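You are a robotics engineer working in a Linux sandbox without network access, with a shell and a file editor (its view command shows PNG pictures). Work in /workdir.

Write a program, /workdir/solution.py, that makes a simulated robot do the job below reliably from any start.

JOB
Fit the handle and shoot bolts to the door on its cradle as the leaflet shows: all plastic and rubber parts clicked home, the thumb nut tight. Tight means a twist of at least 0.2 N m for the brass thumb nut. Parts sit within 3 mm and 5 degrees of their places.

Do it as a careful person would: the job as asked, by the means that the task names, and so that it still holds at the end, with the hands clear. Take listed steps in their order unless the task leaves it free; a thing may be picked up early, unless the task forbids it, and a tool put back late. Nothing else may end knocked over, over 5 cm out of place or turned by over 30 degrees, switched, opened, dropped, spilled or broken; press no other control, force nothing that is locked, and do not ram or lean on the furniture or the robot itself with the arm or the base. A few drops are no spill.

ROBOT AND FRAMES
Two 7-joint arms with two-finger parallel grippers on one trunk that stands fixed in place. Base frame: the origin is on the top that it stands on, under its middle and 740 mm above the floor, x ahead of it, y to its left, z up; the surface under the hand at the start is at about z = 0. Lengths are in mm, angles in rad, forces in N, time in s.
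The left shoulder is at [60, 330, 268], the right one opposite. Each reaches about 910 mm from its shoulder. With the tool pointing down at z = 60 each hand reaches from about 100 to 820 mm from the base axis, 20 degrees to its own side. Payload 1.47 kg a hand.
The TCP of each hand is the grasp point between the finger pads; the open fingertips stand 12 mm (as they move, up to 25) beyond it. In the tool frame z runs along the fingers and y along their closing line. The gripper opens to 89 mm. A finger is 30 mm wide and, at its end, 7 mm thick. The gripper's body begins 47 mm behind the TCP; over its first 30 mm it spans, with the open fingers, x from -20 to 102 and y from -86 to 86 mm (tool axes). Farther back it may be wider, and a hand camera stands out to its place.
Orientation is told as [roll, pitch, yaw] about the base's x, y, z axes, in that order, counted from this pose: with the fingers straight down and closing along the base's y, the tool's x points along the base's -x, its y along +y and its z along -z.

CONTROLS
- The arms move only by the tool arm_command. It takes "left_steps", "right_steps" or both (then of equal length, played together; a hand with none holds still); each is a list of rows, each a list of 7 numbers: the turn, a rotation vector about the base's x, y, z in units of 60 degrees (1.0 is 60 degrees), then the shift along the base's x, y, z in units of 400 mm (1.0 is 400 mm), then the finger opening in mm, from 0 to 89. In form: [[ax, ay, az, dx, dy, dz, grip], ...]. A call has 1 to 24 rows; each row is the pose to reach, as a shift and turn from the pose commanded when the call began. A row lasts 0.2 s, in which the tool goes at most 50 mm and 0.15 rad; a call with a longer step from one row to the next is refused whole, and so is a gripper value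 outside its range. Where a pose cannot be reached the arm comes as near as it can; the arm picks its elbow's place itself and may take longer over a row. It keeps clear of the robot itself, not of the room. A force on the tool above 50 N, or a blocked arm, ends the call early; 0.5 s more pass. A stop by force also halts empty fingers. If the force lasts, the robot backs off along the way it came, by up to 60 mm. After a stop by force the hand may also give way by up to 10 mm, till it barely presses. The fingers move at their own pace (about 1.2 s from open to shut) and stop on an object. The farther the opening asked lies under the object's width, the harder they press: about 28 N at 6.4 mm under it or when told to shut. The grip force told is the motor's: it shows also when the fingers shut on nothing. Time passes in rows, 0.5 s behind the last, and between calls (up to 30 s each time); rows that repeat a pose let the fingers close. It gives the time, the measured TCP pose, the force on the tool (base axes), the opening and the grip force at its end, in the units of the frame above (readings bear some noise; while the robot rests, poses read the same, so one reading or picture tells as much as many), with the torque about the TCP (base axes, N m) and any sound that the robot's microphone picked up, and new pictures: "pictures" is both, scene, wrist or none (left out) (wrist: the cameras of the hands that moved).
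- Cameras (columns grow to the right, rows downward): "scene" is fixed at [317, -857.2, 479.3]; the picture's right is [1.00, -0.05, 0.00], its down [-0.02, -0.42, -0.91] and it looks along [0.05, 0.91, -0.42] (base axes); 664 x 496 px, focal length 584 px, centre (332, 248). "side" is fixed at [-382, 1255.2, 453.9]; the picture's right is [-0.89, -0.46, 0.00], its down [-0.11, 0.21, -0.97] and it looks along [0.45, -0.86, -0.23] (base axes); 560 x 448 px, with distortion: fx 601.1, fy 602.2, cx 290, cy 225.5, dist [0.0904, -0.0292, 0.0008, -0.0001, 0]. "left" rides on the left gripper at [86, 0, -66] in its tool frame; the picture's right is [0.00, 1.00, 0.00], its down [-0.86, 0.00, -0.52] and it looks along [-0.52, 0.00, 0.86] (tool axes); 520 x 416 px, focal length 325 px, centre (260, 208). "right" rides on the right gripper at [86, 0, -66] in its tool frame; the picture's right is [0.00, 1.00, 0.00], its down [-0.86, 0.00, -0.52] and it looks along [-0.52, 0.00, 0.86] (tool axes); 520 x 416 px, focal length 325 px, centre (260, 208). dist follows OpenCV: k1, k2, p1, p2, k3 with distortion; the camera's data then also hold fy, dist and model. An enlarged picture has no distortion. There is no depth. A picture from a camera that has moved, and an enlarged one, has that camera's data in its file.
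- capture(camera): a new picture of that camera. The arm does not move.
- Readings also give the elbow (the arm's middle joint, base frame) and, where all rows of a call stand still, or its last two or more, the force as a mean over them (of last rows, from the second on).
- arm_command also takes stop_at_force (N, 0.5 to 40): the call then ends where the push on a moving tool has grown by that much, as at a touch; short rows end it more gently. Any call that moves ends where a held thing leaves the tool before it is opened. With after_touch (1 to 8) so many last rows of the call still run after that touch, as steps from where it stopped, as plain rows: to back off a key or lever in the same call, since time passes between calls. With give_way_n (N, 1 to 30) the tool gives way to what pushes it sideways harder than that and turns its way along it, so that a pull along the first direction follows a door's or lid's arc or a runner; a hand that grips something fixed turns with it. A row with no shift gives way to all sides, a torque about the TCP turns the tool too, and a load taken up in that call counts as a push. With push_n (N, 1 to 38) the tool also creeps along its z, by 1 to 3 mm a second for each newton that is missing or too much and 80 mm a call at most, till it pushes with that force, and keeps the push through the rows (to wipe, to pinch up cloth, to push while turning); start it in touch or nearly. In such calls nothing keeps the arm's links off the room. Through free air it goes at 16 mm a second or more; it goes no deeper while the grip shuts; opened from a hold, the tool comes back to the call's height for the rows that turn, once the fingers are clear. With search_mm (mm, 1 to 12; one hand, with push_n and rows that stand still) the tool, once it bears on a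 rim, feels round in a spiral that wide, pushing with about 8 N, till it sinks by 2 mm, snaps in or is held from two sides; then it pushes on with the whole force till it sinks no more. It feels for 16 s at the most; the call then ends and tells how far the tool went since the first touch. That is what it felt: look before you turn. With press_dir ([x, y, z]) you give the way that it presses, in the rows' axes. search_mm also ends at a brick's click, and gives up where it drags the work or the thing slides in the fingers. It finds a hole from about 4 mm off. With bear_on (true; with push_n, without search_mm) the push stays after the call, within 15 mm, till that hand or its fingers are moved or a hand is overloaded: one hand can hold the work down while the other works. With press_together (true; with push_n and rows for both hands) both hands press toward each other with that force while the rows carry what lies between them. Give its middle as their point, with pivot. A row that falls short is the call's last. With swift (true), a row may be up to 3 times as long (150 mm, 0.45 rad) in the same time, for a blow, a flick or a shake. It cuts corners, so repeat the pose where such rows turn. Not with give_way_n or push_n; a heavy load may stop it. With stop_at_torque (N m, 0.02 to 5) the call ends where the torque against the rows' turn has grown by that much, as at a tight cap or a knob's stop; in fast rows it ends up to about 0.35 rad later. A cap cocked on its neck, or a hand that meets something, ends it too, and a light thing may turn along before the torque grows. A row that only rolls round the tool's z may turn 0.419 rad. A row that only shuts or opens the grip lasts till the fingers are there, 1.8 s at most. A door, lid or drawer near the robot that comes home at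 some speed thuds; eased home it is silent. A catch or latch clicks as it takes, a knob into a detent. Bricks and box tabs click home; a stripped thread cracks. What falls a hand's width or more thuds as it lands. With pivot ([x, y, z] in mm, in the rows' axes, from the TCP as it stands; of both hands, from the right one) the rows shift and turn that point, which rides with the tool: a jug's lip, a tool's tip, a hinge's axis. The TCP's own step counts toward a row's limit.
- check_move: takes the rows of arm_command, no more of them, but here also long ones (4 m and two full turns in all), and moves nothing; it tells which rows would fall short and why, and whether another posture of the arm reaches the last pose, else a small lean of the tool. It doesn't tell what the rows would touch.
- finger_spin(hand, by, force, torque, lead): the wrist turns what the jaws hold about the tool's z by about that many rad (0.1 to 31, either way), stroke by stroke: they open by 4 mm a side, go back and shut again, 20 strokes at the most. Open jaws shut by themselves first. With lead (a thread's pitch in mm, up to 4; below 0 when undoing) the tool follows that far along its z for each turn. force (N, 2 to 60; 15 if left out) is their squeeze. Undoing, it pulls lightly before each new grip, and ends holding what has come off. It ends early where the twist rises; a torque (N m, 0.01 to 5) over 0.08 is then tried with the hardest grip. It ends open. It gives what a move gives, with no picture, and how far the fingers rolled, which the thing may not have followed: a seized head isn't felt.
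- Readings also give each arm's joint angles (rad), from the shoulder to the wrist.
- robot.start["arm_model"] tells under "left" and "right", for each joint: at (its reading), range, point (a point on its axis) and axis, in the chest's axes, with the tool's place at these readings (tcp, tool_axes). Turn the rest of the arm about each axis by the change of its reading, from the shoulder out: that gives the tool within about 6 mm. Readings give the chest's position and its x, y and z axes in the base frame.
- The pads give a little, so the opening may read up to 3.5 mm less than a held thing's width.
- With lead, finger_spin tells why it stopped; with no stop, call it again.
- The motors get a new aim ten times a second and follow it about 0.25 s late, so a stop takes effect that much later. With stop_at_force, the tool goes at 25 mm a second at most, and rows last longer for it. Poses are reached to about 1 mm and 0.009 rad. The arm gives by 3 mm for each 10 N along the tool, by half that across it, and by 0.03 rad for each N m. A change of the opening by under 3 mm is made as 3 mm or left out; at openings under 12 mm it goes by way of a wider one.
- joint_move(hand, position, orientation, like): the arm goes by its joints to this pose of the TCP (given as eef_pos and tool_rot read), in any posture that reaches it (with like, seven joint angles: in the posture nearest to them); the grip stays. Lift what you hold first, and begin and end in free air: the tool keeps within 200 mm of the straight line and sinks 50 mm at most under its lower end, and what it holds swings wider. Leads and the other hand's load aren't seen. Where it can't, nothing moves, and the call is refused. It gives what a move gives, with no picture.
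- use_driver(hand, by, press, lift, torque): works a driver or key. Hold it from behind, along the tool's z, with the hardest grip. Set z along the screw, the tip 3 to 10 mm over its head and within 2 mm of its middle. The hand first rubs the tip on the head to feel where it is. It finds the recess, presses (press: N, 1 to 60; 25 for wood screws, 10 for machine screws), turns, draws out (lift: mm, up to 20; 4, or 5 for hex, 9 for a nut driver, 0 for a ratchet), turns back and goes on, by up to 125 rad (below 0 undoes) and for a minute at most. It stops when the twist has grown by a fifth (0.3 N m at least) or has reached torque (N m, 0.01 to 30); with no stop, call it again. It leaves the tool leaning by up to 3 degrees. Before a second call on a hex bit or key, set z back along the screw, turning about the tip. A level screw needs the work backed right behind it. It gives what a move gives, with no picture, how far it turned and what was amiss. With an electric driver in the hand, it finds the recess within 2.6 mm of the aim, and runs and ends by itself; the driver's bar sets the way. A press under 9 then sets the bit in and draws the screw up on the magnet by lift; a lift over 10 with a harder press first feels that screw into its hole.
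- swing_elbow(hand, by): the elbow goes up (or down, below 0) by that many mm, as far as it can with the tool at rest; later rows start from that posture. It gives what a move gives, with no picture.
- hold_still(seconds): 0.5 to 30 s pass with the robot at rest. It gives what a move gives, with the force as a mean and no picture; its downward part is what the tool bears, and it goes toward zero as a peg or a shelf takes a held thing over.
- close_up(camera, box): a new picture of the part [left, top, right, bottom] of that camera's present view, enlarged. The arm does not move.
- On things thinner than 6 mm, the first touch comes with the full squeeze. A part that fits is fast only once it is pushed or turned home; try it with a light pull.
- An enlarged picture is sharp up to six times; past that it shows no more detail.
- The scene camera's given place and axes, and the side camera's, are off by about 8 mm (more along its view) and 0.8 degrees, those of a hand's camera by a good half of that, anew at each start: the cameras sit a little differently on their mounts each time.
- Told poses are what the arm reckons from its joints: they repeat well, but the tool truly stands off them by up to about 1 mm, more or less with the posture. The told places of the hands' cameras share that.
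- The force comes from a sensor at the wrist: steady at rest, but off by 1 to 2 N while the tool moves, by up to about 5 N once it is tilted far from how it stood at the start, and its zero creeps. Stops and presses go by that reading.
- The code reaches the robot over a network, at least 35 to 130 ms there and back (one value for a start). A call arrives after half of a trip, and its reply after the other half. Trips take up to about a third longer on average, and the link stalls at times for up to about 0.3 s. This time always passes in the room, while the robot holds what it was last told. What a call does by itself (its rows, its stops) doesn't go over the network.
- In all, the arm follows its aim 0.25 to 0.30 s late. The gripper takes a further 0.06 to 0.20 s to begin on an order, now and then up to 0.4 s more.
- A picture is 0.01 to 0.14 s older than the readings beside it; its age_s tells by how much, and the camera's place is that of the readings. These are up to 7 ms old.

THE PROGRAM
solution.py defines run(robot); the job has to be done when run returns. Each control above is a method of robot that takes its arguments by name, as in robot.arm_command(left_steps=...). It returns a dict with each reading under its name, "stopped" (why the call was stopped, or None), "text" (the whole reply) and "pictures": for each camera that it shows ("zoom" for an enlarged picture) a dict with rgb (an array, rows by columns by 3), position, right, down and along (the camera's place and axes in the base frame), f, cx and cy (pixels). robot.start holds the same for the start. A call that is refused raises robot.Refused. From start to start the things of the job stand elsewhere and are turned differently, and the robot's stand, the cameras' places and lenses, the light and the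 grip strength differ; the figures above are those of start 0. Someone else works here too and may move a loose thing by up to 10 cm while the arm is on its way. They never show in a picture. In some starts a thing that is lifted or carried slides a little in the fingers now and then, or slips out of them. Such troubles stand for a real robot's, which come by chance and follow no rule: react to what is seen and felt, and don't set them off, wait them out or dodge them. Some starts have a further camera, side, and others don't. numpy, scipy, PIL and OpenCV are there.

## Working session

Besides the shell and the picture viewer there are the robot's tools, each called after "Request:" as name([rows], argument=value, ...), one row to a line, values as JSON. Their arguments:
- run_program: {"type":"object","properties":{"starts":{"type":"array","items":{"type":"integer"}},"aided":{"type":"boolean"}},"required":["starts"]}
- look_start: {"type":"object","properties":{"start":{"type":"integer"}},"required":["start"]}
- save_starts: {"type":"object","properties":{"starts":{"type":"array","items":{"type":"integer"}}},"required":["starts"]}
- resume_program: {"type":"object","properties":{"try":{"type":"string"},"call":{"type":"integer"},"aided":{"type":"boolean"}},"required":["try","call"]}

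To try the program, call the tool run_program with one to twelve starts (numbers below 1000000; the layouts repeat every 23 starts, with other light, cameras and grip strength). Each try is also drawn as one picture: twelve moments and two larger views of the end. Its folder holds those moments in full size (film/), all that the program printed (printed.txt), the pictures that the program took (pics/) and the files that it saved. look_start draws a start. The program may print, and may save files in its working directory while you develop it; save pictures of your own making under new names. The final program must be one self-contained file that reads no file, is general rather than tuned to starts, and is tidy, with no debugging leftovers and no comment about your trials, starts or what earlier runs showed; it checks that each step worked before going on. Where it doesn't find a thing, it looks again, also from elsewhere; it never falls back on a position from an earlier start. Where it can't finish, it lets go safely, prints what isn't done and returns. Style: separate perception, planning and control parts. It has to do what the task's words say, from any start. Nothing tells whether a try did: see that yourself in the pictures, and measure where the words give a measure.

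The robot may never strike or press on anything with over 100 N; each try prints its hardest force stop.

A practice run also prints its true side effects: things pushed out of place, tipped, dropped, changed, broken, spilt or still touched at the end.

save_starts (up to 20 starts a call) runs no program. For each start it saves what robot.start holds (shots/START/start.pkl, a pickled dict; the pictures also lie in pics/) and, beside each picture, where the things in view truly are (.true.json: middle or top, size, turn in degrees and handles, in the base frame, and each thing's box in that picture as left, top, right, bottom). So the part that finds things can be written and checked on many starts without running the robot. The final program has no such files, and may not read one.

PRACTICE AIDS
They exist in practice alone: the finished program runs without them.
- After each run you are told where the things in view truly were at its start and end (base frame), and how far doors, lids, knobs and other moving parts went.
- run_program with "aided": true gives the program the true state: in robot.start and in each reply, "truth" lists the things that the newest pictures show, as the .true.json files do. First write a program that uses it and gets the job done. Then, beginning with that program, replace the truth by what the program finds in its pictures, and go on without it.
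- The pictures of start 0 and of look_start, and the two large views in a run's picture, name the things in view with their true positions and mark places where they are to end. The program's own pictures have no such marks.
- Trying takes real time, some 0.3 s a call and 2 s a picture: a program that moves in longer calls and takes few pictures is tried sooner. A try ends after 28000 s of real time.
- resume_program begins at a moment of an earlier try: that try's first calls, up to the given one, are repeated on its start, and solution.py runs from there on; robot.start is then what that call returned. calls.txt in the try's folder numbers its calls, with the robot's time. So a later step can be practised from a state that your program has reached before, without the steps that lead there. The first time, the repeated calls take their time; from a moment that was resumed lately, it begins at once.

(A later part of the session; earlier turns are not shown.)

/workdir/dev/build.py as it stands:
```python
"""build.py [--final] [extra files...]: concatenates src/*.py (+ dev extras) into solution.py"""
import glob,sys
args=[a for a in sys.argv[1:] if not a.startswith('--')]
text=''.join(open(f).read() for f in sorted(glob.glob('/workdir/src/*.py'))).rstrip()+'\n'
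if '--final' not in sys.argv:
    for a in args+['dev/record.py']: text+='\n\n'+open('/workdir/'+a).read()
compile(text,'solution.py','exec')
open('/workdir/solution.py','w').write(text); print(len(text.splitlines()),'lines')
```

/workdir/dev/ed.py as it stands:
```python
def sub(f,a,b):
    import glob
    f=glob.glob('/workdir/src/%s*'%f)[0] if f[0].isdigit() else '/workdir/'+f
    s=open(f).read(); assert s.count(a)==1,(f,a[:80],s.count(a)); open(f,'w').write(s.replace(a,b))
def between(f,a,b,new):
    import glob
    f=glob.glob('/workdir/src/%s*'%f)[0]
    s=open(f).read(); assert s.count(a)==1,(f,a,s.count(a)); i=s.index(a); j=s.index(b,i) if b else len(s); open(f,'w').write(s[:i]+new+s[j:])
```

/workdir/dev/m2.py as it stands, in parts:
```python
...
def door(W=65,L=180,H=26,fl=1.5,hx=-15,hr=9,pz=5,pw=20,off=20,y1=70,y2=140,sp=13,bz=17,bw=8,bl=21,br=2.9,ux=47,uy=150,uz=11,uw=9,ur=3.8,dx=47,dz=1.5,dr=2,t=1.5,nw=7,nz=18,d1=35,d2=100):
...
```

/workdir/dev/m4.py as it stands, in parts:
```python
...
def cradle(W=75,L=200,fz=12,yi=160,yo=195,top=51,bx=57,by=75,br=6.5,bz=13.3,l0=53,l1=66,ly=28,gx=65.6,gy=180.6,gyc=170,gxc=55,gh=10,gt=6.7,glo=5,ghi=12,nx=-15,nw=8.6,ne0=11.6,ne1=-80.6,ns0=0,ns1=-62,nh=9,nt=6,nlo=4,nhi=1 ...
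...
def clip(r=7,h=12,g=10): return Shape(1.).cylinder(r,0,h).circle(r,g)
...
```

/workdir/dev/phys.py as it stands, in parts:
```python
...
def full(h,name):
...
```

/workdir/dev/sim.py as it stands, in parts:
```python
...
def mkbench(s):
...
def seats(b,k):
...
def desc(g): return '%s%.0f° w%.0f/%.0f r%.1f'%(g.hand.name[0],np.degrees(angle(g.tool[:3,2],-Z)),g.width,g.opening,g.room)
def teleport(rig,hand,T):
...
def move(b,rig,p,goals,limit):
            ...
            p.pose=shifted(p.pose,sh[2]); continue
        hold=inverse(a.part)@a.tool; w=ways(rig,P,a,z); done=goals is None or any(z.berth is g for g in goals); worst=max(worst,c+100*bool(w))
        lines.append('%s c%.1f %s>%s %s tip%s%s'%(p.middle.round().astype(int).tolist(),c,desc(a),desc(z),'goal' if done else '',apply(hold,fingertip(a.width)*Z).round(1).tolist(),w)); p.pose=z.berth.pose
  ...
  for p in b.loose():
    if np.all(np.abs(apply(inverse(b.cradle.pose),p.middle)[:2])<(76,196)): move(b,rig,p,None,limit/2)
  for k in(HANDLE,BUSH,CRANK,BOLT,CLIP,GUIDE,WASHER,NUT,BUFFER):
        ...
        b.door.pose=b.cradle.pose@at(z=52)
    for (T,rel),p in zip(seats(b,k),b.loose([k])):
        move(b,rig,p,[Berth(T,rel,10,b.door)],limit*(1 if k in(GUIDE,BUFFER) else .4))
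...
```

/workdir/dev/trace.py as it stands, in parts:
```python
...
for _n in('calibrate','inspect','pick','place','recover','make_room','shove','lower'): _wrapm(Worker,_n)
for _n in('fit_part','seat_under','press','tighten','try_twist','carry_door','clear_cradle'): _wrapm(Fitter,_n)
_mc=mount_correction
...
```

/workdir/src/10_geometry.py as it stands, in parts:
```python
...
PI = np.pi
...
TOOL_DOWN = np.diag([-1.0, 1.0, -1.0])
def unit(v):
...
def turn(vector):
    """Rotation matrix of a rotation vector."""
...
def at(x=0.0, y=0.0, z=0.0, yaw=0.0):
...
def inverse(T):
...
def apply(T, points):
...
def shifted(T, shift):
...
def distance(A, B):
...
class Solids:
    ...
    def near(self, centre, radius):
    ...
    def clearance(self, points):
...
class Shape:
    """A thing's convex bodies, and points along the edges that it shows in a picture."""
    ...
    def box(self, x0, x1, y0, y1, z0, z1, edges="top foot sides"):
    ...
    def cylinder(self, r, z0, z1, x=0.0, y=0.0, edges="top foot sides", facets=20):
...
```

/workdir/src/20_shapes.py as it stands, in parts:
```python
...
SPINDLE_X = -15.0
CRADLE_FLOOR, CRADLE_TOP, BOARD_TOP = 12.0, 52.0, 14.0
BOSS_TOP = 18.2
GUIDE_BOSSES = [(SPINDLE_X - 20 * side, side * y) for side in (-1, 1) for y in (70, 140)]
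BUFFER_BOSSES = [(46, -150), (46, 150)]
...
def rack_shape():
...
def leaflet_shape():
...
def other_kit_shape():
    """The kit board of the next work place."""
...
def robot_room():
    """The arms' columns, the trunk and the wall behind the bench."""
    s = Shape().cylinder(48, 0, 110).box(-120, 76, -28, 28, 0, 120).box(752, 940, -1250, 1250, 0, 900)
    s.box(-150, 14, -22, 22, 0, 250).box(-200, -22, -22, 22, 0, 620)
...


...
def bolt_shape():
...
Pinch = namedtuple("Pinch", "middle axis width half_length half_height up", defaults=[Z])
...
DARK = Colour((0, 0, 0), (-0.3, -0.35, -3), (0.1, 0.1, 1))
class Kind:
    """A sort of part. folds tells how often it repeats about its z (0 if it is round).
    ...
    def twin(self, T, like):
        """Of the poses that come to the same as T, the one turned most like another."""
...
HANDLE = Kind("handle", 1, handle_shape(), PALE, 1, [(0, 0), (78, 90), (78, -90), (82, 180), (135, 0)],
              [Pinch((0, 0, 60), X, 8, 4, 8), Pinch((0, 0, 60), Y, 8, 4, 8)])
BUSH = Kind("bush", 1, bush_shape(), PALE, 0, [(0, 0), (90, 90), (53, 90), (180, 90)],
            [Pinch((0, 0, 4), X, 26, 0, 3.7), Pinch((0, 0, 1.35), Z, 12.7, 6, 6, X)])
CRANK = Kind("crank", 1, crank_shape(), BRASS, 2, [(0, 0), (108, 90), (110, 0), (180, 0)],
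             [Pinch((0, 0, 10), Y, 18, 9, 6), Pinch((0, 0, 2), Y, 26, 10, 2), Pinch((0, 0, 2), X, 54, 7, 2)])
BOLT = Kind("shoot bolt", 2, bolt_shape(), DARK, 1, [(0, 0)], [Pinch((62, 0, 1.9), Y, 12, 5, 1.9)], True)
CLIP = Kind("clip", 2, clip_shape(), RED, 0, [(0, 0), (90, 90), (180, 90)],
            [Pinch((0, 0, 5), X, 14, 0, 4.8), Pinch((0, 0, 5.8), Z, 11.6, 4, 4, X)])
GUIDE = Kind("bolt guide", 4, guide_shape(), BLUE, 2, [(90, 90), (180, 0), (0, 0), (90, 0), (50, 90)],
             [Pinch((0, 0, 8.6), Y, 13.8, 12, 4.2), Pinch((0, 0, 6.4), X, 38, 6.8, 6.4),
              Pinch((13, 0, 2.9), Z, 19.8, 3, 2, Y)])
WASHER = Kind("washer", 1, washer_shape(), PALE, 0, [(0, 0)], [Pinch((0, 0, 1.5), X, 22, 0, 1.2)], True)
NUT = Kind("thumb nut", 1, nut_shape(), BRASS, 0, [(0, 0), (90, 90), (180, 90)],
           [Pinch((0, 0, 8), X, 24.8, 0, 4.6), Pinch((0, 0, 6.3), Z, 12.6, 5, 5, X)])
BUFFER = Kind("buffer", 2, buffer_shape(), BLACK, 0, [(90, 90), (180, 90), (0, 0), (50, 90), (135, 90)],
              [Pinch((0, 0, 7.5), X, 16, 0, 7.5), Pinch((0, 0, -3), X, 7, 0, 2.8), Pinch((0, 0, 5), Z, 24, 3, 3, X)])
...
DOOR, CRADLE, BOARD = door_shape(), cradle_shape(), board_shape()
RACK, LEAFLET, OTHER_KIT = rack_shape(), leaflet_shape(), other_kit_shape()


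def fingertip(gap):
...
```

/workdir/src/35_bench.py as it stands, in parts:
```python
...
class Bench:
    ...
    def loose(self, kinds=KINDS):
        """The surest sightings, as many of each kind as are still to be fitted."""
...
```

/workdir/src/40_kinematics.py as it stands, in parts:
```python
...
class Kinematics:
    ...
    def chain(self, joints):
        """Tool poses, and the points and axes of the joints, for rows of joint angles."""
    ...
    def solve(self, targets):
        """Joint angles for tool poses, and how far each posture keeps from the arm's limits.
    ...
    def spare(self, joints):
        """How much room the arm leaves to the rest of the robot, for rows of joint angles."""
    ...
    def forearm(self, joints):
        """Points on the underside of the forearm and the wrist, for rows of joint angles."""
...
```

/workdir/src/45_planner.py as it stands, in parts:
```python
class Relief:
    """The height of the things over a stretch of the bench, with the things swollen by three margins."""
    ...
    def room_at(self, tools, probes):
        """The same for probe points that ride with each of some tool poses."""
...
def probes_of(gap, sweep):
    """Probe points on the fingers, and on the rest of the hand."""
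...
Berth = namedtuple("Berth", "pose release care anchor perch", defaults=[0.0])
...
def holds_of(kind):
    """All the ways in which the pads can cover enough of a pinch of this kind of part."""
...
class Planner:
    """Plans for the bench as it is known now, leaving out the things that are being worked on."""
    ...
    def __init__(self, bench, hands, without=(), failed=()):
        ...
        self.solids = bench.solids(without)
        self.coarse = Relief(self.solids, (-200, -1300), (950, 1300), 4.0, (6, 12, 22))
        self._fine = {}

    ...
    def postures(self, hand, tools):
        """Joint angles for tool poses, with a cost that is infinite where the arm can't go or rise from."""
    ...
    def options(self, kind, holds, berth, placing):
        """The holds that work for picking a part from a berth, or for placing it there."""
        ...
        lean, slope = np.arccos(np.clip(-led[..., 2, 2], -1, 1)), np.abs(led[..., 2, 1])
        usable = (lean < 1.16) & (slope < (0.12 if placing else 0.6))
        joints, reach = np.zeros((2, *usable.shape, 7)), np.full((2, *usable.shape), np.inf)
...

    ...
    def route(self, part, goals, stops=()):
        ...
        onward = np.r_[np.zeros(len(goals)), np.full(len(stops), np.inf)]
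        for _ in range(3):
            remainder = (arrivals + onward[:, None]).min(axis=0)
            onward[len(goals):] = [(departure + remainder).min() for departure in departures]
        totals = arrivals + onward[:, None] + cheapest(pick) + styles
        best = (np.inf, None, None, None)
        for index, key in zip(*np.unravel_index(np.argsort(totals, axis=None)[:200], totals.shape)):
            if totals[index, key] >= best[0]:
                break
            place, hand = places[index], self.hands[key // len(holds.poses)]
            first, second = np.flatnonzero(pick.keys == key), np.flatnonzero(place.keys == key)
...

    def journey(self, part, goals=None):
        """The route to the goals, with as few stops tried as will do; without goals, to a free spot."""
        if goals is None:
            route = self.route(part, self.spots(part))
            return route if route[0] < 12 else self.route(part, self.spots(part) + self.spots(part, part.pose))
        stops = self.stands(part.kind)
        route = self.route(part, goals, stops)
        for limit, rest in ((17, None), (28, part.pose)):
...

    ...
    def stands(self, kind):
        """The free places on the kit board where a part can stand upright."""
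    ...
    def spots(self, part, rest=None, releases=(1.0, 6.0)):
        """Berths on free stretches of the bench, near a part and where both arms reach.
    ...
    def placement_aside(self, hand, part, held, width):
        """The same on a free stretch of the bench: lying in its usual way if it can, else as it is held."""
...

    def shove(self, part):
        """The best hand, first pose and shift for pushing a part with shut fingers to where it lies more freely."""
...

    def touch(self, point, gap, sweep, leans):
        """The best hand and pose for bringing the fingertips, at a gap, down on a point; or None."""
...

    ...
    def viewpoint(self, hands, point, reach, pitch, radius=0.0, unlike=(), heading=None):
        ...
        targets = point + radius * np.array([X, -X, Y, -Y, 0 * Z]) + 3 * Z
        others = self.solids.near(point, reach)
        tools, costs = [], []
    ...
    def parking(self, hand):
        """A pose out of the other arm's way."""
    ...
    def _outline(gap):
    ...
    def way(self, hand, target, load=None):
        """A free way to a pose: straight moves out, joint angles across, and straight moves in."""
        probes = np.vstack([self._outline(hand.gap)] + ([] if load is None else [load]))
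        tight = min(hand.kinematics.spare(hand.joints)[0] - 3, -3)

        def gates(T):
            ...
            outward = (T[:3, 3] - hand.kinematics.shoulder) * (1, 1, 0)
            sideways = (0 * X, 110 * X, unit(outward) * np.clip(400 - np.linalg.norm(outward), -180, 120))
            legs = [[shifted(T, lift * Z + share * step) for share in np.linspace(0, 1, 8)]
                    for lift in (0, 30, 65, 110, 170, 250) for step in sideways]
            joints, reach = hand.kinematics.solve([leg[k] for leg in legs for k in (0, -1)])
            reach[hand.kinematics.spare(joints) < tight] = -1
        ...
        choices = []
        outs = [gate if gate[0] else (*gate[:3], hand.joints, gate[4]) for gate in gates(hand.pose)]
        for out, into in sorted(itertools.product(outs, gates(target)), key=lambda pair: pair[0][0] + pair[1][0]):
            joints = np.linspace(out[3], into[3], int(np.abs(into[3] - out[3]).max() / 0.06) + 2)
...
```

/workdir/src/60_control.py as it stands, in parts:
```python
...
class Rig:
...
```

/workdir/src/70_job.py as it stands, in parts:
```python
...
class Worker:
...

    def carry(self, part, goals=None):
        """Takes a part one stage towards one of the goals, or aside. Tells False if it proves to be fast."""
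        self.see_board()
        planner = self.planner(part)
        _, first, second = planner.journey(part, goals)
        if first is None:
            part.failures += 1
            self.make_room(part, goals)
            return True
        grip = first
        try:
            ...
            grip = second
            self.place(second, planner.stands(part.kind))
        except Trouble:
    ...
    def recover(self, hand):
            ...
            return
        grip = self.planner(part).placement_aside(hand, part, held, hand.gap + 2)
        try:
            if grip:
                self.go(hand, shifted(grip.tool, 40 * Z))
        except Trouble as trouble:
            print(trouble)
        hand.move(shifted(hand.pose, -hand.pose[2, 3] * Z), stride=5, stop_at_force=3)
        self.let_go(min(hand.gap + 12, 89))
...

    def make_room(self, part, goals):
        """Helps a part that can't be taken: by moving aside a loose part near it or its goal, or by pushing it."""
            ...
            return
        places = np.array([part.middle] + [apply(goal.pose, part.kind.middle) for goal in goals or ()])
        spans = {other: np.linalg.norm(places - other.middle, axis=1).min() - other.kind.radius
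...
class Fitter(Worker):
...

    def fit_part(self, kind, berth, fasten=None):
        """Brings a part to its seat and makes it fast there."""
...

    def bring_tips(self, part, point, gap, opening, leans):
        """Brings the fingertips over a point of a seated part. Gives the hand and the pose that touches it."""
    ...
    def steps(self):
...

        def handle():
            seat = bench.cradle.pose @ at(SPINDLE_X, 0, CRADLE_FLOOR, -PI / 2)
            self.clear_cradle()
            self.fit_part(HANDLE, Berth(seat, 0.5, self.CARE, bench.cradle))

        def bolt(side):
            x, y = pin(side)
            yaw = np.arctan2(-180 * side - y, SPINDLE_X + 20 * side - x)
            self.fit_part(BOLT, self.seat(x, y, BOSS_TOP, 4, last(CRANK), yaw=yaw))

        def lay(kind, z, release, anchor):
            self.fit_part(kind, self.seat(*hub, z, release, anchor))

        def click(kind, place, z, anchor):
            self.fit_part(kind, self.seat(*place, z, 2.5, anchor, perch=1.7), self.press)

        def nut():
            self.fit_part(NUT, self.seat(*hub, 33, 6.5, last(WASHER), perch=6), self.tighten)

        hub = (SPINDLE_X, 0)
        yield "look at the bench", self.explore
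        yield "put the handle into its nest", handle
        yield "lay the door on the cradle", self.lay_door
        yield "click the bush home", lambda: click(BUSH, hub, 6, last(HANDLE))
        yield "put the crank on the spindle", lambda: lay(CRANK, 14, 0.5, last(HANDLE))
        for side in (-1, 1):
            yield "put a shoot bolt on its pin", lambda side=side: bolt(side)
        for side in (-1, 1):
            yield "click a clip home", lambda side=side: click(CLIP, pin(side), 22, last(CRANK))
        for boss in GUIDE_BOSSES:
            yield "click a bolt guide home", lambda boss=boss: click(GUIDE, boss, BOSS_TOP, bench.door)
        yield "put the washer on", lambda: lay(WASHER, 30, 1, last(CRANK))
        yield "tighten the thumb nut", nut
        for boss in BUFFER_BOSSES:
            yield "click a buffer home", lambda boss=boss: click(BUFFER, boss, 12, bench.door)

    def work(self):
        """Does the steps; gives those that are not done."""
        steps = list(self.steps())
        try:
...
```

```bash
cd /workdir/dev && cat > /tmp/e.py <<'E'
from ed import *
between('45','    def shove(self, part):','    def touch(self','''    def _pushers(self, part, frame):
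        """Poses of shut fingers just behind a part that is to go along a frame's x, and their costs."""
        corners = apply(inverse(frame) @ part.pose, part.shape.solids.corners)
        (rear, _, low), high = corners.min(axis=0), corners[:, 2].max()
        tools, costs = [], []
        for yaw, pitch, roll in itertools.product(range(4), (0, 0.35, -0.35, 0.7, -0.7), np.arange(-3, 4) * 0.22):
            R = turn(roll * X) @ turn(pitch * Y) @ turn(yaw * PI / 2 * Z) @ TOOL_DOWN
            fingers = probes_of(0.0, 0.0)[0] @ R.T
            for z in (low + 2, (low + high) / 2 - 1):
                rise = z - fingers[:, 2].min()
                tips = fingers[fingers[:, 2] + rise < max(high, z + 1)]
                for aside in (0, -4, 4):
                    tools.append(frame @ pose(R, (rear - 3 - tips[:, 0].max(), aside - tips[:, 1].mean(), rise)))
                    costs.append(3 * pitch ** 2 + 4 * roll ** 2 + 0.2 * abs(aside) + (yaw % 2 == 0) + 0.2 * (z - low))
        return np.array(tools), np.array(costs)

    def _pushes(self, part):
        """The free pushes of a part: each with its shift, the fingers' first poses and their costs."""
        middle, corners = part.middle, apply(part.pose, part.shape.solids.corners)
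        span = part.kind.radius + 190
        around, crowded = (Relief(solids, middle[:2] - span, middle[:2] + span, 1.0, (0.7, 2, 4.5))
                           for solids in (self.solids, self.solids + part.solids))
        core = np.c_[middle[:2] + 0.6 * (corners - middle)[:, :2], np.full(len(corners), corners[:, 2].min())]
        fingers, body = probes_of(0.0, 0.0)
        for heading in np.arange(24) * PI / 12:
            frame = at(*middle[:2], 0, heading)
            tools, costs = self._pushers(part, frame)
            for length in range(0, 131, 10):
                shift = length * frame[:3, 0]
                room = (around if length else crowded).room_at(pose(position=shift) @ tools, fingers)
                clear = (room[:, 0] > 0.3) & (self.coarse.room_at(pose(position=shift) @ tools, body)[:, 0] > 3)
                tools, costs = tools[clear], (costs + 0.3 * (room[:, 1] < 0.3))[clear]
                if not len(tools) or abs(around.room(core[None] + shift)[0, 0]) > 2.5:
                    break
                if length in (20, 40, 60, 90, 130):
                    yield shift, tools, costs

    def shove(self, part):
        """The best hand, first pose and shift for pushing a part with shut fingers to where it can be taken."""
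        corners, choices = apply(part.pose, part.shape.solids.corners), []
        for shift, tools, costs in self._pushes(part):
            rows = np.argsort(costs)[:120]
            tools, costs = tools[rows], costs[rows]
            totals = np.array([costs + sum(self.postures(hand, pose(position=end) @ tools)[1] for end in (0, shift))
                               for hand in self.hands])
            side, row = np.unravel_index(totals.argmin(), totals.shape)
            if np.isfinite(totals[side, row]):
                picks = self.options(part.kind, holds_of(part.kind), Berth(shifted(part.pose, shift), 0, 0, None), False)
                gap = min(self.solids.clearance(corners + shift + 3 * Z).min(), 45)
                cost = totals[side, row] + 0.02 * np.linalg.norm(shift) - 0.1 * gap - 2 * np.log1p(len(picks.keys))
                choices.append((cost, self.hands[side], tools[row], shift))
        return min(choices, key=lambda choice: choice[0])[1:] if choices else None

''')
sub('20','''             [Pinch((0, 0, 10), Y, 18, 9, 6), Pinch((0, 0, 2), Y, 26, 10, 2), Pinch((0, 0, 2), X, 54, 7, 2)])''',
'''             [Pinch((0, 0, 10), Y, 18, 9, 6), Pinch((0, 0, 2), Y, 26, 10, 2), Pinch((0, 0, 2), X, 54, 7, 2),
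              Pinch((0, 0, 9.7), X, 46, 0, 5.7)])''')
sub('20','''BOLT = Kind("shoot bolt", 2, bolt_shape(), DARK, 1, [(0, 0)], [Pinch((62, 0, 1.9), Y, 12, 5, 1.9)], True)''',
'''BOLT = Kind("shoot bolt", 2, bolt_shape(), DARK, 1, [(0, 0)],
            [Pinch((62, 0, 1.9), turn(a * X) @ Y, 12, 5, 1.9, turn(a * X) @ Z) for a in (0, 0.14, -0.14)], True)''')
sub('45','(slope < (0.12 if placing else 0.6))','(slope < (0.15 if placing else 0.6))')
sub('20','''    s = Shape().cylinder(48, 0, 110).box(-120, 76, -28, 28, 0, 120).box(752, 940, -1250, 1250, 0, 900)''',
'''    s = Shape().cylinder(48, 0, 110).box(-120, 0, -28, 28, 0, 120).box(752, 940, -1250, 1250, 0, 900)''')
sub('20','''RACK, LEAFLET, OTHER_KIT = rack_shape(), leaflet_shape(), other_kit_shape()
''','''RACK, LEAFLET, OTHER_KIT = rack_shape(), leaflet_shape(), other_kit_shape()
TRUNK_PLATE = Shape().box(0, 76, -28, 28, 85, 120).solids  # the fingers can reach under it
''')
sub('45','self.coarse = Relief(self.solids, (-200','self.coarse = Relief(self.solids + TRUNK_PLATE, (-200')
sub('45','others = self.solids.near(point, reach)','others = (self.solids + TRUNK_PLATE).near(point, reach)')
# spare seats as stops
sub('45','''    def journey(self, part, goals=None):
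        """The route to the goals, with as few stops tried as will do; without goals, to a free spot."""
        if goals is None:
            route = self.route(part, self.spots(part))
            return route if route[0] < 12 else self.route(part, self.spots(part) + self.spots(part, part.pose))
        stops = self.stands(part.kind)
''','''    def journey(self, part, seats=()):
        """The route to the first of some seats, with as few stops tried as will do; without seats, to a free spot."""
        if not seats:
            route = self.route(part, self.spots(part))
            return route if route[0] < 12 else self.route(part, self.spots(part) + self.spots(part, part.pose))
        goals, stops = seats[:1], seats[1:] + self.stands(part.kind)
''')
sub('20','GUIDE_BOSSES = [(SPINDLE_X - 20 * side, side * y) for side in (-1, 1) for y in (70, 140)]','GUIDE_BOSSES = [(SPINDLE_X - 20 * side, side * y) for side in (1, -1) for y in (70, 140)]')
s=open('sim.py').read()
s=s.replace('''        for (T,rel),p''','''XX''')
a=s.index('    for (T,rel),p in zip(seats(b,k),b.loose([k])):')
s=s[:a]+'''    S=[Berth(T,rel,10,b.door) for T,rel in seats(b,k)]
    ps=b.loose([k])
    if k is BOLT: ps.sort(key=lambda p:-p.middle[1])
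    for i,p in enumerate(ps):
        move(b,rig,p,S[i:],limit*(1 if k in(GUIDE,BUFFER) else .4))
        p.pose=S[i].pose; p.loose=False
'''
s=s.replace('done=goals is None or any(z.berth is g for g in goals)','done=not goals or z.berth is goals[0]').replace('move(b,rig,p,None,limit/2)','move(b,rig,p,[],limit/2)')
open('sim.py','w').write(s)
E
PYTHONPATH=. python /tmp/e.py; export OMP_NUM_THREADS=1 OPENBLAS_NUM_THREADS=1; timeout 570 python -u sim.py 22 1 2 6 10 > /tmp/s1.txt 2>&1 & timeout 570 python -u sim.py 22 12 13 15 17 > /tmp/s2.txt 2>&1; wait; cat /tmp/s1.txt /tmp/s2.txt
```

```text
START 1
  NO PLAN bolt guide [ 339. -395.    7.] 90.0 shove ('right', array([ 310., -396.,   34.]), 24, array([130.,   0.,   0.])) 2.2s
START 2
   shoot bolt [282, 262, 19] c12.4 r20° w12/28 r5.5>r20° w12/21 r0.9 goal tip[51.9, -0.2, 0.7] NOWAY
START 6
  NO PLAN crank [124. 235.   8.] 0.0 shove ('left', array([155., 236.,  31.]), 32, array([-126.,  -34.,    0.])) 10.0s
   shoot bolt [315, 317, 19] c4.9 r0° w12/28 r7.9>r0° w12/21 r1.9 goal tip[62.0, 0.0, -2.1] NOWAY
   bolt guide [175, -91, 10] c24.4 r18° w38/54 r3.3>r18° w38/47 r4.3  tip[0.0, 0.3, 5.4] | [448, -64, 10] c17.5 r55° w38/54 r1.9>r35° w38/47 r1.5  tip[-0.0, -3.8, -0.7] | [448, -64, 7] c6.6 r65° w38/54 r2.0>r25° w38/47 r2.9 goal tip[-0.0, 8.2, 0.4]
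START 10
  NO PLAN bolt guide [ 246. -587.   10.] 180.0 shove ('right', array([ 282., -595.,   36.]), 13, array([-130.,    0.,    0.])) 2.0s
   bolt guide [116, -587, 10] c24.6 r25° w38/54 r1.0>r65° w38/47 r2.0  tip[0.0, -2.2, 6.3] | [448, -508, 7] c12.9 r25° w38/54 r1.6>r65° w38/47 r1.6  tip[0.0, -0.1, 10.9] | [230, -690, 17] c1.3 r10° w14/30 r1.8>r10° w14/23 r1.6 goal tip[2.8, 0.0, 4.0]
START 12
  NO PLAN buffer [121. -20.   8.] 90.0 shove ('right', array([126.,  12.,  28.]), 13, array([ -0., -90.,   0.])) 13.0s
START 13
   clip [156, -236, 7] c18.2 r45° w12/28 r1.3>r0° w12/21 r3.9  tip[-4.0, -10.0, 5.8] | [436, -76, 7] c9.2 r55° w14/30 r3.9>r35° w14/23 r2.7 goal tip[0.0, 8.7, -3.5]
START 15
   bolt guide [85, -2, 7] c28.3 l55° w20/36 r2.3>l55° w20/29 r3.3  tip[2.0, 7.0, 2.9] | [448, -4, 7] c10.9 l0° w20/36 r3.0>l0° w20/29 r4.0  tip[13.0, 4.0, 2.9] | [448, -4, 7] c7.2 l65° w38/54 r2.0>l25° w38/47 r2.9 goal tip[-0.0, 8.2, 0.4]
START 17
  NO PLAN clip [ 293. -101.    6.] 0.0 shove ('left', array([318., -97.,  34.]), 32, array([-130.,    0.,    0.])) 2.9s
```

```bash
cd /workdir/dev && cat > /tmp/w2.py <<'E'
import sys; sys.path.insert(0,'/workdir/dev')
from sim import *
for s,i in ((6,0),(2,1)):
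    b,R=mkbench(s); rig=Rig(R); b.door.pose=b.cradle.pose@at(z=52)
    for k in(HANDLE,BUSH,CRANK):
        for (T,rel),p in zip(seats(b,k),b.loose([k])): p.pose=T; p.loose=False
    ps=sorted(b.loose([BOLT]),key=lambda p:-p.middle[1]); S=[Berth(T,rel,10,b.door) for T,rel in seats(b,BOLT)]
    if i: ps[0].pose=S[0].pose; ps[0].loose=False
    P=Planner(b,rig.hands,[ps[i]]); c,a,z=P.journey(ps[i],S[i:]); h=a.hand
    teleport(rig,h,P.parking(h))
    for g in (a,z):
        T=shifted(g.tool,55*Z); q=h.kinematics.solve(T)[0]; print(h.joints.round(2),q.round(2),'spare',h.kinematics.spare(q),T[:3,3],P.way(h,T) is not None)
        J=np.linspace(h.joints,q[0],12); print(h.kinematics.spare(J).round(),P.coarse.room_at(h.kinematics.chain(J)[0],P._outline(30.))[:,1].round()); teleport(rig,h,T)
E
timeout 500 python -u /tmp/w2.py
```

```text
[-1.35  0.1   0.    1.64 -0.    1.41 -1.61] [[ 1.24  0.92  0.    1.05 -0.    1.17 -1.83]] spare [6.6] [282.58 319.27  95.52] False
[456. 476. 489. 494. 486. 467. 437. 396. 345. 275. 137.   7.] [ 219.  125.  109.   91.  152.  217. -645. -100.  -47.   74.   76.   53.]
[ 1.24  0.92  0.    1.05 -0.    1.17 -1.83] [[ 1.16  0.04  0.    2.22 -0.    0.88  2.74]] spare [119.04] [239.5   87.   152.72] True
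[  7.  11.  30.  42.  48.  53.  59.  67.  77.  89. 103. 119.] [53. 61. 71. 81. 59. 39. 44. 48. 59. 60. 51. 49.]
[-1.35  0.1   0.    1.63 -0.    1.41 -2.4 ] [[ 1.18  0.89  0.    1.07  0.24  1.43 -1.99]] spare [-3.81] [247.36 266.17  99.2 ] True
[401. 415. 428. 441. 454. 466. 442. 404. 356. 266. 130.  -4.] [ 219.  123.  106.   89.  187.  212. -486. -487.   35.  119.   30.   55.]
[ 1.18  0.89  0.    1.07  0.24  1.43 -1.99] [[ 0.78 -0.31  0.    2.63  0.47  0.75 -1.1 ]] spare [204.61] [283.07 -34.79 156.4 ] True
[ -4.   7.  21.  39.  59.  80. 103. 126. 151. 178. 200. 205.] [55. 22. 30. 40. 51. 74. 85. 78. 78. 51. 51. 55.]
```

```bash
cd /workdir/dev && cat > /tmp/w2.py <<'E'
import sys; sys.path.insert(0,'/workdir/dev')
from sim import *
for s,i in ((6,0),):
    b,R=mkbench(s); rig=Rig(R); b.door.pose=b.cradle.pose@at(z=52)
    for k in(HANDLE,BUSH,CRANK):
        for (T,rel),p in zip(seats(b,k),b.loose([k])): p.pose=T; p.loose=False
    ps=sorted(b.loose([BOLT]),key=lambda p:-p.middle[1]); S=[Berth(T,rel,10,b.door) for T,rel in seats(b,BOLT)]
    P=Planner(b,rig.hands,[ps[i]]); c,a,z=P.journey(ps[i],S[i:]); h=a.hand
    teleport(rig,h,P.parking(h)); T=shifted(a.tool,55*Z); pr=P._outline(30.)
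    outward=(T[:3,3]-h.kinematics.shoulder)*(1,1,0)
    for lift in (0,30,65,110,170,250):
        for back in (180,300):
            leg=[shifted(T,lift*Z-unit(outward)*back*k) for k in np.linspace(0,1,8)]
            q,r=h.kinematics.solve([leg[0],leg[-1]]); J=np.linspace(h.joints,q[1],30)
            print(lift,back,r.round(2),h.kinematics.spare(q).round(),P.coarse.room_at(leg,pr)[:,0].min().round(),P.coarse.room_at(h.kinematics.chain(J)[0],pr)[:,1:].mean(1).min().round(),P.coarse.room(h.kinematics.forearm(J))[:,0].min().round())
E
timeout 500 python -u /tmp/w2.py
```

```text
0 180 [0.45 0.62] [ 7. 58.] -8.0 -8.0 233.0
0 300 [0.45 0.52] [ 7. 92.] -8.0 -14.0 240.0
30 180 [0.41 0.7 ] [-8. 47.] 22.0 22.0 259.0
30 300 [0.41 0.62] [-8. 92.] 22.0 15.0 245.0
65 180 [0.34 0.79] [-19.  39.] 57.0 57.0 290.0
65 300 [0.34 0.73] [-19.  92.] 57.0 49.0 279.0
110 180 [0.18 0.91] [-21.  37.] 102.0 102.0 329.0
110 300 [0.18 0.87] [-21.  92.] 102.0 92.0 322.0
170 180 [-1.    1.08] [-23.  37.] 162.0 124.0 341.0
170 300 [-1.    1.05] [-23.  92.] 162.0 128.0 213.0
250 180 [-1.    0.99] [-27.  37.] 242.0 140.0 352.0
250 300 [-1.    1.22] [-27.  92.] 242.0 142.0 245.0
```

```bash
cd /workdir/dev && cat > /tmp/e.py <<'E'
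from ed import *
sub('45','''            sideways = (0 * X, 110 * X, unit(outward) * np.clip(400 - np.linalg.norm(outward), -180, 120))
            legs = [[shifted(T, lift * Z + share * step) for share in np.linspace(0, 1, 8)]
                    for lift in (0, 30, 65, 110, 170, 250) for step in sideways]
''','''            easier = unit(outward) * np.clip(400 - np.linalg.norm(outward), -180, 120)
            legs = [[shifted(T, lift * Z + share * step) for share in np.linspace(0, 1, 8)]
                    for lift in (0, 30, 65, 110, 170, 250) for step in (0 * X, 110 * X, easier)]
            legs += [[shifted(T, 15 * Z + share * (easier + lift * Z)) for share in np.linspace(0, 1, 8)]
                     for lift in (70, 150)]
''')
sub('45','''                cost = totals[side, row] + 0.02 * np.linalg.norm(shift) - 0.1 * gap - 2 * np.log1p(len(picks.keys))
''','''                cost = totals[side, row] + 0.05 * np.linalg.norm(shift) - 0.1 * gap + picks.costs.min(initial=20)
                cost += 0.1 * max(110 - (part.middle + shift)[0], 0) - np.log1p(len(picks.keys))
''')
sub('70','''    def carry(self, part, goals=None):
        """Takes a part one stage towards one of the goals, or aside. Tells False if it proves to be fast."""
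        self.see_board()
        planner = self.planner(part)
        _, first, second = planner.journey(part, goals)
        if first is None:
            part.failures += 1
            self.make_room(part, goals)
            return True
''','''    def carry(self, part, seats=()):
        """Takes a part one stage towards the first of some seats, or aside. Tells False if it proves to be fast."""
        self.see_board()
        planner = self.planner(part)
        _, first, second = planner.journey(part, seats)
        if first is None:
            part.failures += 1
            self.make_room(part, seats)
            return True
''')
sub('70','self.place(second, planner.stands(part.kind))','self.place(second, [*seats, *planner.stands(part.kind)])')
sub('70','def make_room(self, part, goals):','def make_room(self, part, seats):')
sub('70','''[apply(goal.pose, part.kind.middle) for goal in goals or ()])''','''[apply(seat.pose, part.kind.middle) for seat in seats[:1]])''')
E
PYTHONPATH=. python /tmp/e.py; export OMP_NUM_THREADS=1 OPENBLAS_NUM_THREADS=1; timeout 570 python -u sim.py 22 1 2 6 10 > /tmp/s1.txt 2>&1 & timeout 570 python -u sim.py 22 12 17 4 16 18 > /tmp/s2.txt 2>&1; wait; cat /tmp/s1.txt /tmp/s2.txt
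```

```text
START 1
  NO PLAN bolt guide [ 339. -395.    7.] 90.0 shove ('right', array([ 310., -396.,   34.]), 24, array([90.,  0.,  0.])) 2.0s
START 2
   shoot bolt [282, 262, 19] c12.4 r20° w12/28 r5.5>r20° w12/21 r0.9 goal tip[51.9, -0.2, 0.7] NOWAY
START 6
  NO PLAN crank [124. 235.   8.] 0.0 shove ('left', array([ 88., 249.,  36.]), 42, array([ 17., -10.,   0.])) 9.3s
   crank [141, 225, 8] c10.2 l35° w46/62 r2.8>l35° w46/55 r15.3 goal tip[0.0, 0.6, 10.5]
   bolt guide [175, -91, 10] c24.4 r18° w38/54 r3.3>r18° w38/47 r4.3  tip[0.0, 0.3, 5.4] | [448, -64, 10] c17.5 r55° w38/54 r1.9>r35° w38/47 r1.5  tip[-0.0, -3.8, -0.7] | [448, -64, 7] c6.6 r65° w38/54 r2.0>r25° w38/47 r2.9 goal tip[-0.0, 8.2, 0.4]
START 10
  NO PLAN bolt guide [ 246. -587.   10.] 180.0 shove ('right', array([ 282., -595.,   36.]), 13, array([-90.,   0.,   0.])) 2.1s
   bolt guide [156, -587, 10] c24.6 r25° w38/54 r1.0>r65° w38/47 r2.0  tip[0.0, -2.2, 6.3] | [448, -508, 7] c12.9 r25° w38/54 r1.6>r65° w38/47 r1.6  tip[0.0, -0.1, 10.9] | [230, -690, 17] c1.3 r10° w14/30 r1.8>r10° w14/23 r1.6 goal tip[2.8, 0.0, 4.0]
START 12
  NO PLAN buffer [121. -20.   8.] 90.0 shove ('right', array([126.,  12.,  28.]), 13, array([ -0., -60.,   0.])) 12.7s
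START 17
  NO PLAN clip [ 293. -101.    6.] 0.0 shove ('left', array([318., -97.,  34.]), 32, array([-130.,    0.,    0.])) 2.9s
START 4
START 16
   bush [252, -599, 10] c12.2 r9° w26/33 r3.2>r35° w26/35 r1.4 goal tip[-0.0, 5.5, 6.6]
START 18
```

```bash
cd /workdir/dev && cat > /tmp/w2.py <<'E'
import sys; sys.path.insert(0,'/workdir/dev')
from sim import *
for s,i in ((2,1),):
    b,R=mkbench(s); rig=Rig(R); b.door.pose=b.cradle.pose@at(z=52)
    for k in(HANDLE,BUSH,CRANK):
        for (T,rel),p in zip(seats(b,k),b.loose([k])): p.pose=T; p.loose=False
    ps=sorted(b.loose([BOLT]),key=lambda p:-p.middle[1]); S=[Berth(T,rel,10,b.door) for T,rel in seats(b,BOLT)]
    ps[0].pose=S[0].pose; ps[0].loose=False
    P=Planner(b,rig.hands,[ps[i]]); c,a,z=P.journey(ps[i],S[i:]); h=a.hand; print(c,desc(a))
    teleport(rig,h,P.parking(h)); T=shifted(a.tool,55*Z); pr=P._outline(30.); print(P.way(h,T) is not None, h.kinematics.spare(h.kinematics.solve([a.tool,T])[0]))
    outward=(T[:3,3]-h.kinematics.shoulder)*(1,1,0)
    for lift in (0,15,30,65):
        for back,up in ((180,0),(180,70),(180,150)):
            leg=[shifted(T,lift*Z+(up*Z-unit(outward)*back)*k) for k in np.linspace(0,1,8)]
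            q,r=h.kinematics.solve([leg[0],leg[-1]]); J=np.linspace(h.joints,q[1],30)
            print(lift,up,r.round(2),h.kinematics.spare(q).round(),P.coarse.room_at(leg,pr)[:,0].min().round(),P.coarse.room_at(h.kinematics.chain(J)[0],pr)[:,1:].mean(1).min().round(),P.coarse.room(h.kinematics.forearm(J))[:,0].min().round())
E
timeout 500 python -u /tmp/w2.py
```

```text
11.946450056805116 r20° w12/28 r5.5
True [26.56 -3.81]
0 0 [0.47 0.92] [-4. 88.] -10.0 -10.0 217.0
0 70 [0.47 0.99] [-4. 80.] 9.0 60.0 286.0
0 150 [0.47 1.04] [-4. 80.] 21.0 117.0 339.0
15 0 [0.45 0.95] [-9. 84.] 5.0 5.0 232.0
15 70 [0.45 1.  ] [-9. 80.] 24.0 75.0 301.0
15 150 [0.45 1.05] [-9. 80.] 36.0 121.0 341.0
30 0 [0.43 0.97] [-14.  82.] 20.0 20.0 246.0
30 70 [0.43 1.01] [-14.  80.] 39.0 89.0 316.0
30 150 [0.43 1.05] [-14.  80.] 51.0 125.0 343.0
65 0 [0.35 0.99] [-18.  80.] 55.0 55.0 281.0
65 70 [0.35 1.03] [-18.  80.] 74.0 114.0 337.0
65 150 [0.35 1.07] [-18.  80.] 86.0 133.0 348.0
```

```bash
cd /workdir/dev && cat > /tmp/e.py <<'E'
from ed import *
sub('45','''            legs += [[shifted(T, 15 * Z + share * (easier + lift * Z)) for share in np.linspace(0, 1, 8)]
                     for lift in (70, 150)]
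''','''            legs += [[shifted(T, share * (easier + lift * Z)) for share in np.linspace(0, 1, 8)] for lift in (70, 150)]
''')
sub('45','''        tight = min(hand.kinematics.spare(hand.joints)[0] - 3, -3)
''','''        tight = hand.kinematics.spare([hand.joints, hand.kinematics.solve(target)[0][0]]).min(initial=0) - 3
''')
sub('45','''        outs = [gate if gate[0] else (*gate[:3], hand.joints, gate[4]) for gate in gates(hand.pose)]
''','''        outs = [gate if gate[0] else (*gate[:3], hand.joints, gate[4]) for gate in gates(hand.pose)]
''')
sub('70','''        if first is None:
            part.failures += 1
''','''        if first is None or part.failures % 4 == 3:
            part.failures += 1
''')
between('70','    def fit_part(self, kind, berth','    def bring_tips','''    def fit_part(self, kind, seats, fasten):
        """Brings a part to the first of some seats and makes it fast there; gives the seat that it has filled."""
        tries = 0
        for _ in self.attempts(24, f"fitting a {kind.name}"):
            try:
                part, fast = self.find(kind, apply(seats[0].pose, kind.middle)), False
                berth = min(seats, key=lambda berth: distance(berth.pose, part.pose))
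                seat = self.seat_under(part, berth)
                if seat is None or berth is not seats[0] or tries >= 2:
                    self.rig.clicked, tries = False, 0
                    fast = not self.carry(part, seats) and seat is not None
                    if not fast:
                        continue
                tries += 1
                if fasten is None or fasten(part, berth._replace(pose=seat)) or (fast and kind is not NUT):
                    part.loose, part.pose = False, part.pose if kind is CRANK else kind.twin(seat, part.pose)
                    return berth
                part.views = []
            except Trouble as trouble:
                print(trouble)

    def fit_parts(self, kind, seats, fasten=None):
        """Fills some seats in their order. Those that are still free can hold a part while it is gripped anew."""
        while seats:
            filled = self.fit_part(kind, seats, fasten)
            seats = [berth for berth in seats if berth is not filled]

''')
between('70','        def handle():','    def work(self)','''        def handle():
            seat = bench.cradle.pose @ at(SPINDLE_X, 0, CRADLE_FLOOR, -PI / 2)
            self.clear_cradle()
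            self.fit_parts(HANDLE, [Berth(seat, 0.5, self.CARE, bench.cradle)])

        def bolts():
            for side in (-1, 1):
                x, y = pin(side)
                yaw = np.arctan2(-180 * side - y, SPINDLE_X + 20 * side - x)
                self.fit_parts(BOLT, [self.seat(x, y, BOSS_TOP, 4, last(CRANK), yaw=yaw)])

        def lay(kind, z, release, anchor):
            self.fit_parts(kind, [self.seat(*hub, z, release, anchor)])

        def click(kind, places, z, anchor):
            self.fit_parts(kind, [self.seat(*place, z, 2.5, anchor, perch=1.7) for place in places], self.press)

        def nut():
            self.fit_parts(NUT, [self.seat(*hub, 33, 6.5, last(WASHER), perch=6)], self.tighten)

        hub = (SPINDLE_X, 0)
        return [("look at the bench", self.explore),
                ("put the handle into its nest", handle),
                ("lay the door on the cradle", self.lay_door),
                ("click the bush home", lambda: click(BUSH, [hub], 6, last(HANDLE))),
                ("put the crank on the spindle", lambda: lay(CRANK, 14, 0.5, last(HANDLE))),
                ("put the shoot bolts on their pins", bolts),
                ("click the clips home", lambda: click(CLIP, [pin(-1), pin(1)], 22, last(CRANK))),
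                ("click the bolt guides home", lambda: click(GUIDE, GUIDE_BOSSES, BOSS_TOP, bench.door)),
                ("put the washer on", lambda: lay(WASHER, 30, 1, last(CRANK))),
                ("tighten the thumb nut", nut),
                ("click the buffers home", lambda: click(BUFFER, BUFFER_BOSSES, 12, bench.door))]

''')
sub('70','steps = list(self.steps())','steps = self.steps()')
sub('70','''        grip = self.planner(part).placement_aside(hand, part, held, hand.gap + 2)
        try:
            if grip:
                self.go(hand, shifted(grip.tool, 40 * Z))
        except Trouble as trouble:
            print(trouble)
''','''        for _ in range(3):
            grip = self.planner(part).placement_aside(hand, part, held, hand.gap + 2)
            try:
                if grip:
                    self.go(hand, shifted(grip.tool, 40 * Z))
                break
            except Trouble:
                self.failed.append((hand, grip.tool))
''')
sub('dev/trace.py',"for _n in('fit_part',","for _n in('fit_parts',")
E
PYTHONPATH=. python /tmp/e.py; export OMP_NUM_THREADS=1 OPENBLAS_NUM_THREADS=1; timeout 570 python -u sim.py 22 2 0 3 7 9 > /tmp/s1.txt 2>&1 & timeout 570 python -u sim.py 22 11 14 19 5 8 > /tmp/s2.txt 2>&1; wait; cat /tmp/s1.txt /tmp/s2.txt; cd /workdir
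python dev/build.py dev/trace.py
```

```text
START 2
   shoot bolt [282, 262, 19] c12.4 r20° w12/28 r5.5>r20° w12/21 r0.9 goal tip[51.9, -0.2, 0.7]
START 0
  NO PLAN bolt guide [ 382. -269.    7.] 90.0 shove ('right', array([ 347., -273.,   31.]), 24, array([130.,   0.,   0.])) 3.0s
START 3
START 7
   buffer [244, -88, 12] c22.7 r35° w16/32 r1.5>r55° w16/25 r1.1  tip[0.0, 1.1, 5.5] | [436, -16, 8] c8.5 l65° w16/32 r4.2>l25° w16/21 r5.0 goal tip[-0.0, 9.6, -0.3]
START 9
START 11
START 14
START 19
START 5
START 8
2559 lines
```

```bash
cd /workdir/dev && timeout 500 python -u why.py 0,382,-269 7,244,-88 16,252,-599
```

```text
0,382,-269 bolt guide picks 0  to spot inf 
7,244,-88 buffer picks 428 min 0.4 to spot 8.7 l25° w16/32 r5.1
16,252,-599 bush picks 122 min 2.1 to spot 5.1 r23° w26/33 r3.6
```

View /tmp/a.png

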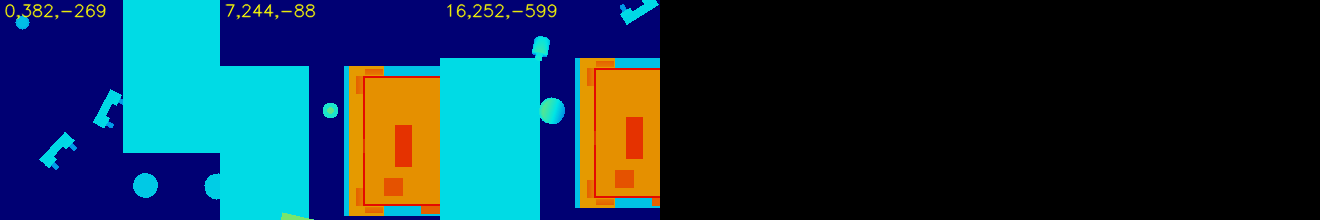

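Request:
run_program(starts=[4,1])

```text
start 4: the program ran to its end; ended at 1838 s after 1035 calls; force stops 0; side effects: none; picture: runs/027_start4/film.png
truly, at the start (base frame, mm): door handle middle [465.0, -91.0, 43.0], turned -101.0 degrees; loft door panel middle [446.0, -357.0, 13.0], turned -88.0 degrees; bolt crank middle [132.0, -224.0, 8.0], turned -165.0 degrees; shoot bolt middle [310.0, -28.0, 19.0], turned 6.0 degrees; shoot bolt middle [315.0, -73.0, 19.0], turned 6.0 degrees; spindle washer middle [410.0, -636.0, 23.0], turned -90.0 degrees; spindle bush middle [525.0, -764.0, 7.0], turned -118.0 degrees; push-on clip middle [162.0, -697.0, 6.0], turned 87.0 degrees; door buffer middle [100.0, -764.0, 8.0], turned 108.0 degrees; push-on clip middle [484.0, -601.0, 6.0], turned -141.0 degrees; door buffer middle [357.0, -589.0, 8.0], turned -173.0 degrees; bolt guide middle [334.0, -826.0, 7.0], turned -52.0 degrees; bolt guide middle [414.0, -596.0, 7.0], turned 65.0 degrees; bolt guide middle [79.0, -598.0, 7.0], turned -136.0 degrees; bolt guide middle [20.0, -491.0, 7.0], turned -101.0 degrees; brass thumb nut middle [291.0, -521.0, 19.0], turned 145.0 degrees
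truly, at the end (base frame, mm): door handle middle [260.0, -406.0, 55.0], turned -90.0 degrees; loft door panel middle [279.0, -375.0, 65.0], turned -90.0 degrees; bolt crank middle [261.0, -375.0, 74.0], turned 90.0 degrees; shoot bolt middle [241.0, -281.0, 72.0], turned 90.0 degrees; shoot bolt middle [280.0, -469.0, 72.0], turned -90.0 degrees; spindle washer middle [261.0, -375.0, 83.0], turned -45.0 degrees; spindle bush middle [261.0, -375.0, 60.0], turned 3.0 degrees; push-on clip middle [281.0, -374.0, 80.0], turned -169.0 degrees; door buffer middle [322.0, -225.0, 69.0], turned 10.0 degrees; push-on clip middle [241.0, -375.0, 80.0], turned -141.0 degrees; door buffer middle [321.0, -525.0, 69.0], turned -97.0 degrees; bolt guide middle [241.0, -235.0, 73.0], turned -89.0 degrees; bolt guide middle [280.0, -445.0, 73.0], turned -90.0 degrees; bolt guide middle [280.0, -515.0, 73.0], turned 90.0 degrees; bolt guide middle [241.0, -305.0, 73.0], turned -90.0 degrees; brass thumb nut middle [261.0, -375.0, 91.0], turned -83.0 degrees

END calls 1035 sim 1837.9 real 2255 cpu 417

start 1: the program ran to its end; ended at 1108 s after 660 calls; force stops 1, the hardest at 50 N; side effects: none; picture: runs/027_start1/film.png
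truly, at the start (base frame, mm): door handle middle [381.0, 114.0, 43.0], turned 117.0 degrees; loft door panel middle [445.0, -166.0, 13.0], turned -89.0 degrees; bolt crank middle [297.0, 222.0, 8.0], turned -99.0 degrees; shoot bolt middle [187.0, 131.0, 19.0], turned 20.0 degrees; shoot bolt middle [203.0, 88.0, 19.0], turned 20.0 degrees; spindle washer middle [410.0, -436.0, 23.0], turned -90.0 degrees; spindle bush middle [177.0, -627.0, 7.0], turned 162.0 degrees; push-on clip middle [502.0, -420.0, 6.0], turned 119.0 degrees; door buffer middle [104.0, -541.0, 8.0], turned 37.0 degrees; push-on clip middle [470.0, -384.0, 6.0], turned 123.0 degrees; door buffer middle [160.0, -541.0, 8.0], turned -117.0 degrees; bolt guide middle [143.0, -156.0, 7.0], turned 171.0 degrees; bolt guide middle [339.0, -395.0, 7.0], turned 78.0 degrees; bolt guide middle [168.0, -372.0, 7.0], turned -162.0 degrees; bolt guide middle [463.0, -571.0, 7.0], turned -167.0 degrees; brass thumb nut middle [529.0, -506.0, 7.0], turned 156.0 degrees
truly, at the end (base frame, mm): door handle middle [260.0, -207.0, 55.0], turned -90.0 degrees; loft door panel middle [279.0, -175.0, 65.0], turned -90.0 degrees; bolt crank middle [261.0, -175.0, 74.0], turned -90.0 degrees; shoot bolt middle [281.0, -270.0, 72.0], turned -90.0 degrees; shoot bolt middle [241.0, -80.0, 72.0], turned 90.0 degrees; spindle washer middle [261.0, -175.0, 83.0], turned 15.0 degrees; spindle bush middle [261.0, -175.0, 59.0], turned 162.0 degrees; push-on clip middle [281.0, -175.0, 80.0], turned -121.0 degrees; door buffer middle [322.0, -325.0, 69.0], turned 165.0 degrees; push-on clip middle [241.0, -175.0, 80.0], turned -160.0 degrees; door buffer middle [322.0, -25.0, 69.0], turned 114.0 degrees; bolt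 guide middle [241.0, -35.0, 73.0], turned -90.0 degrees; bolt guide middle [281.0, -245.0, 73.0], turned 90.0 degrees; bolt guide middle [241.0, -105.0, 73.0], turned -91.0 degrees; bolt guide middle [281.0, -315.0, 73.0], turned 89.0 degrees; brass thumb nut middle [260.0, -175.0, 91.0], turned 126.0 degrees

END calls 660 sim 1108.3 real 1267 cpu 105
```

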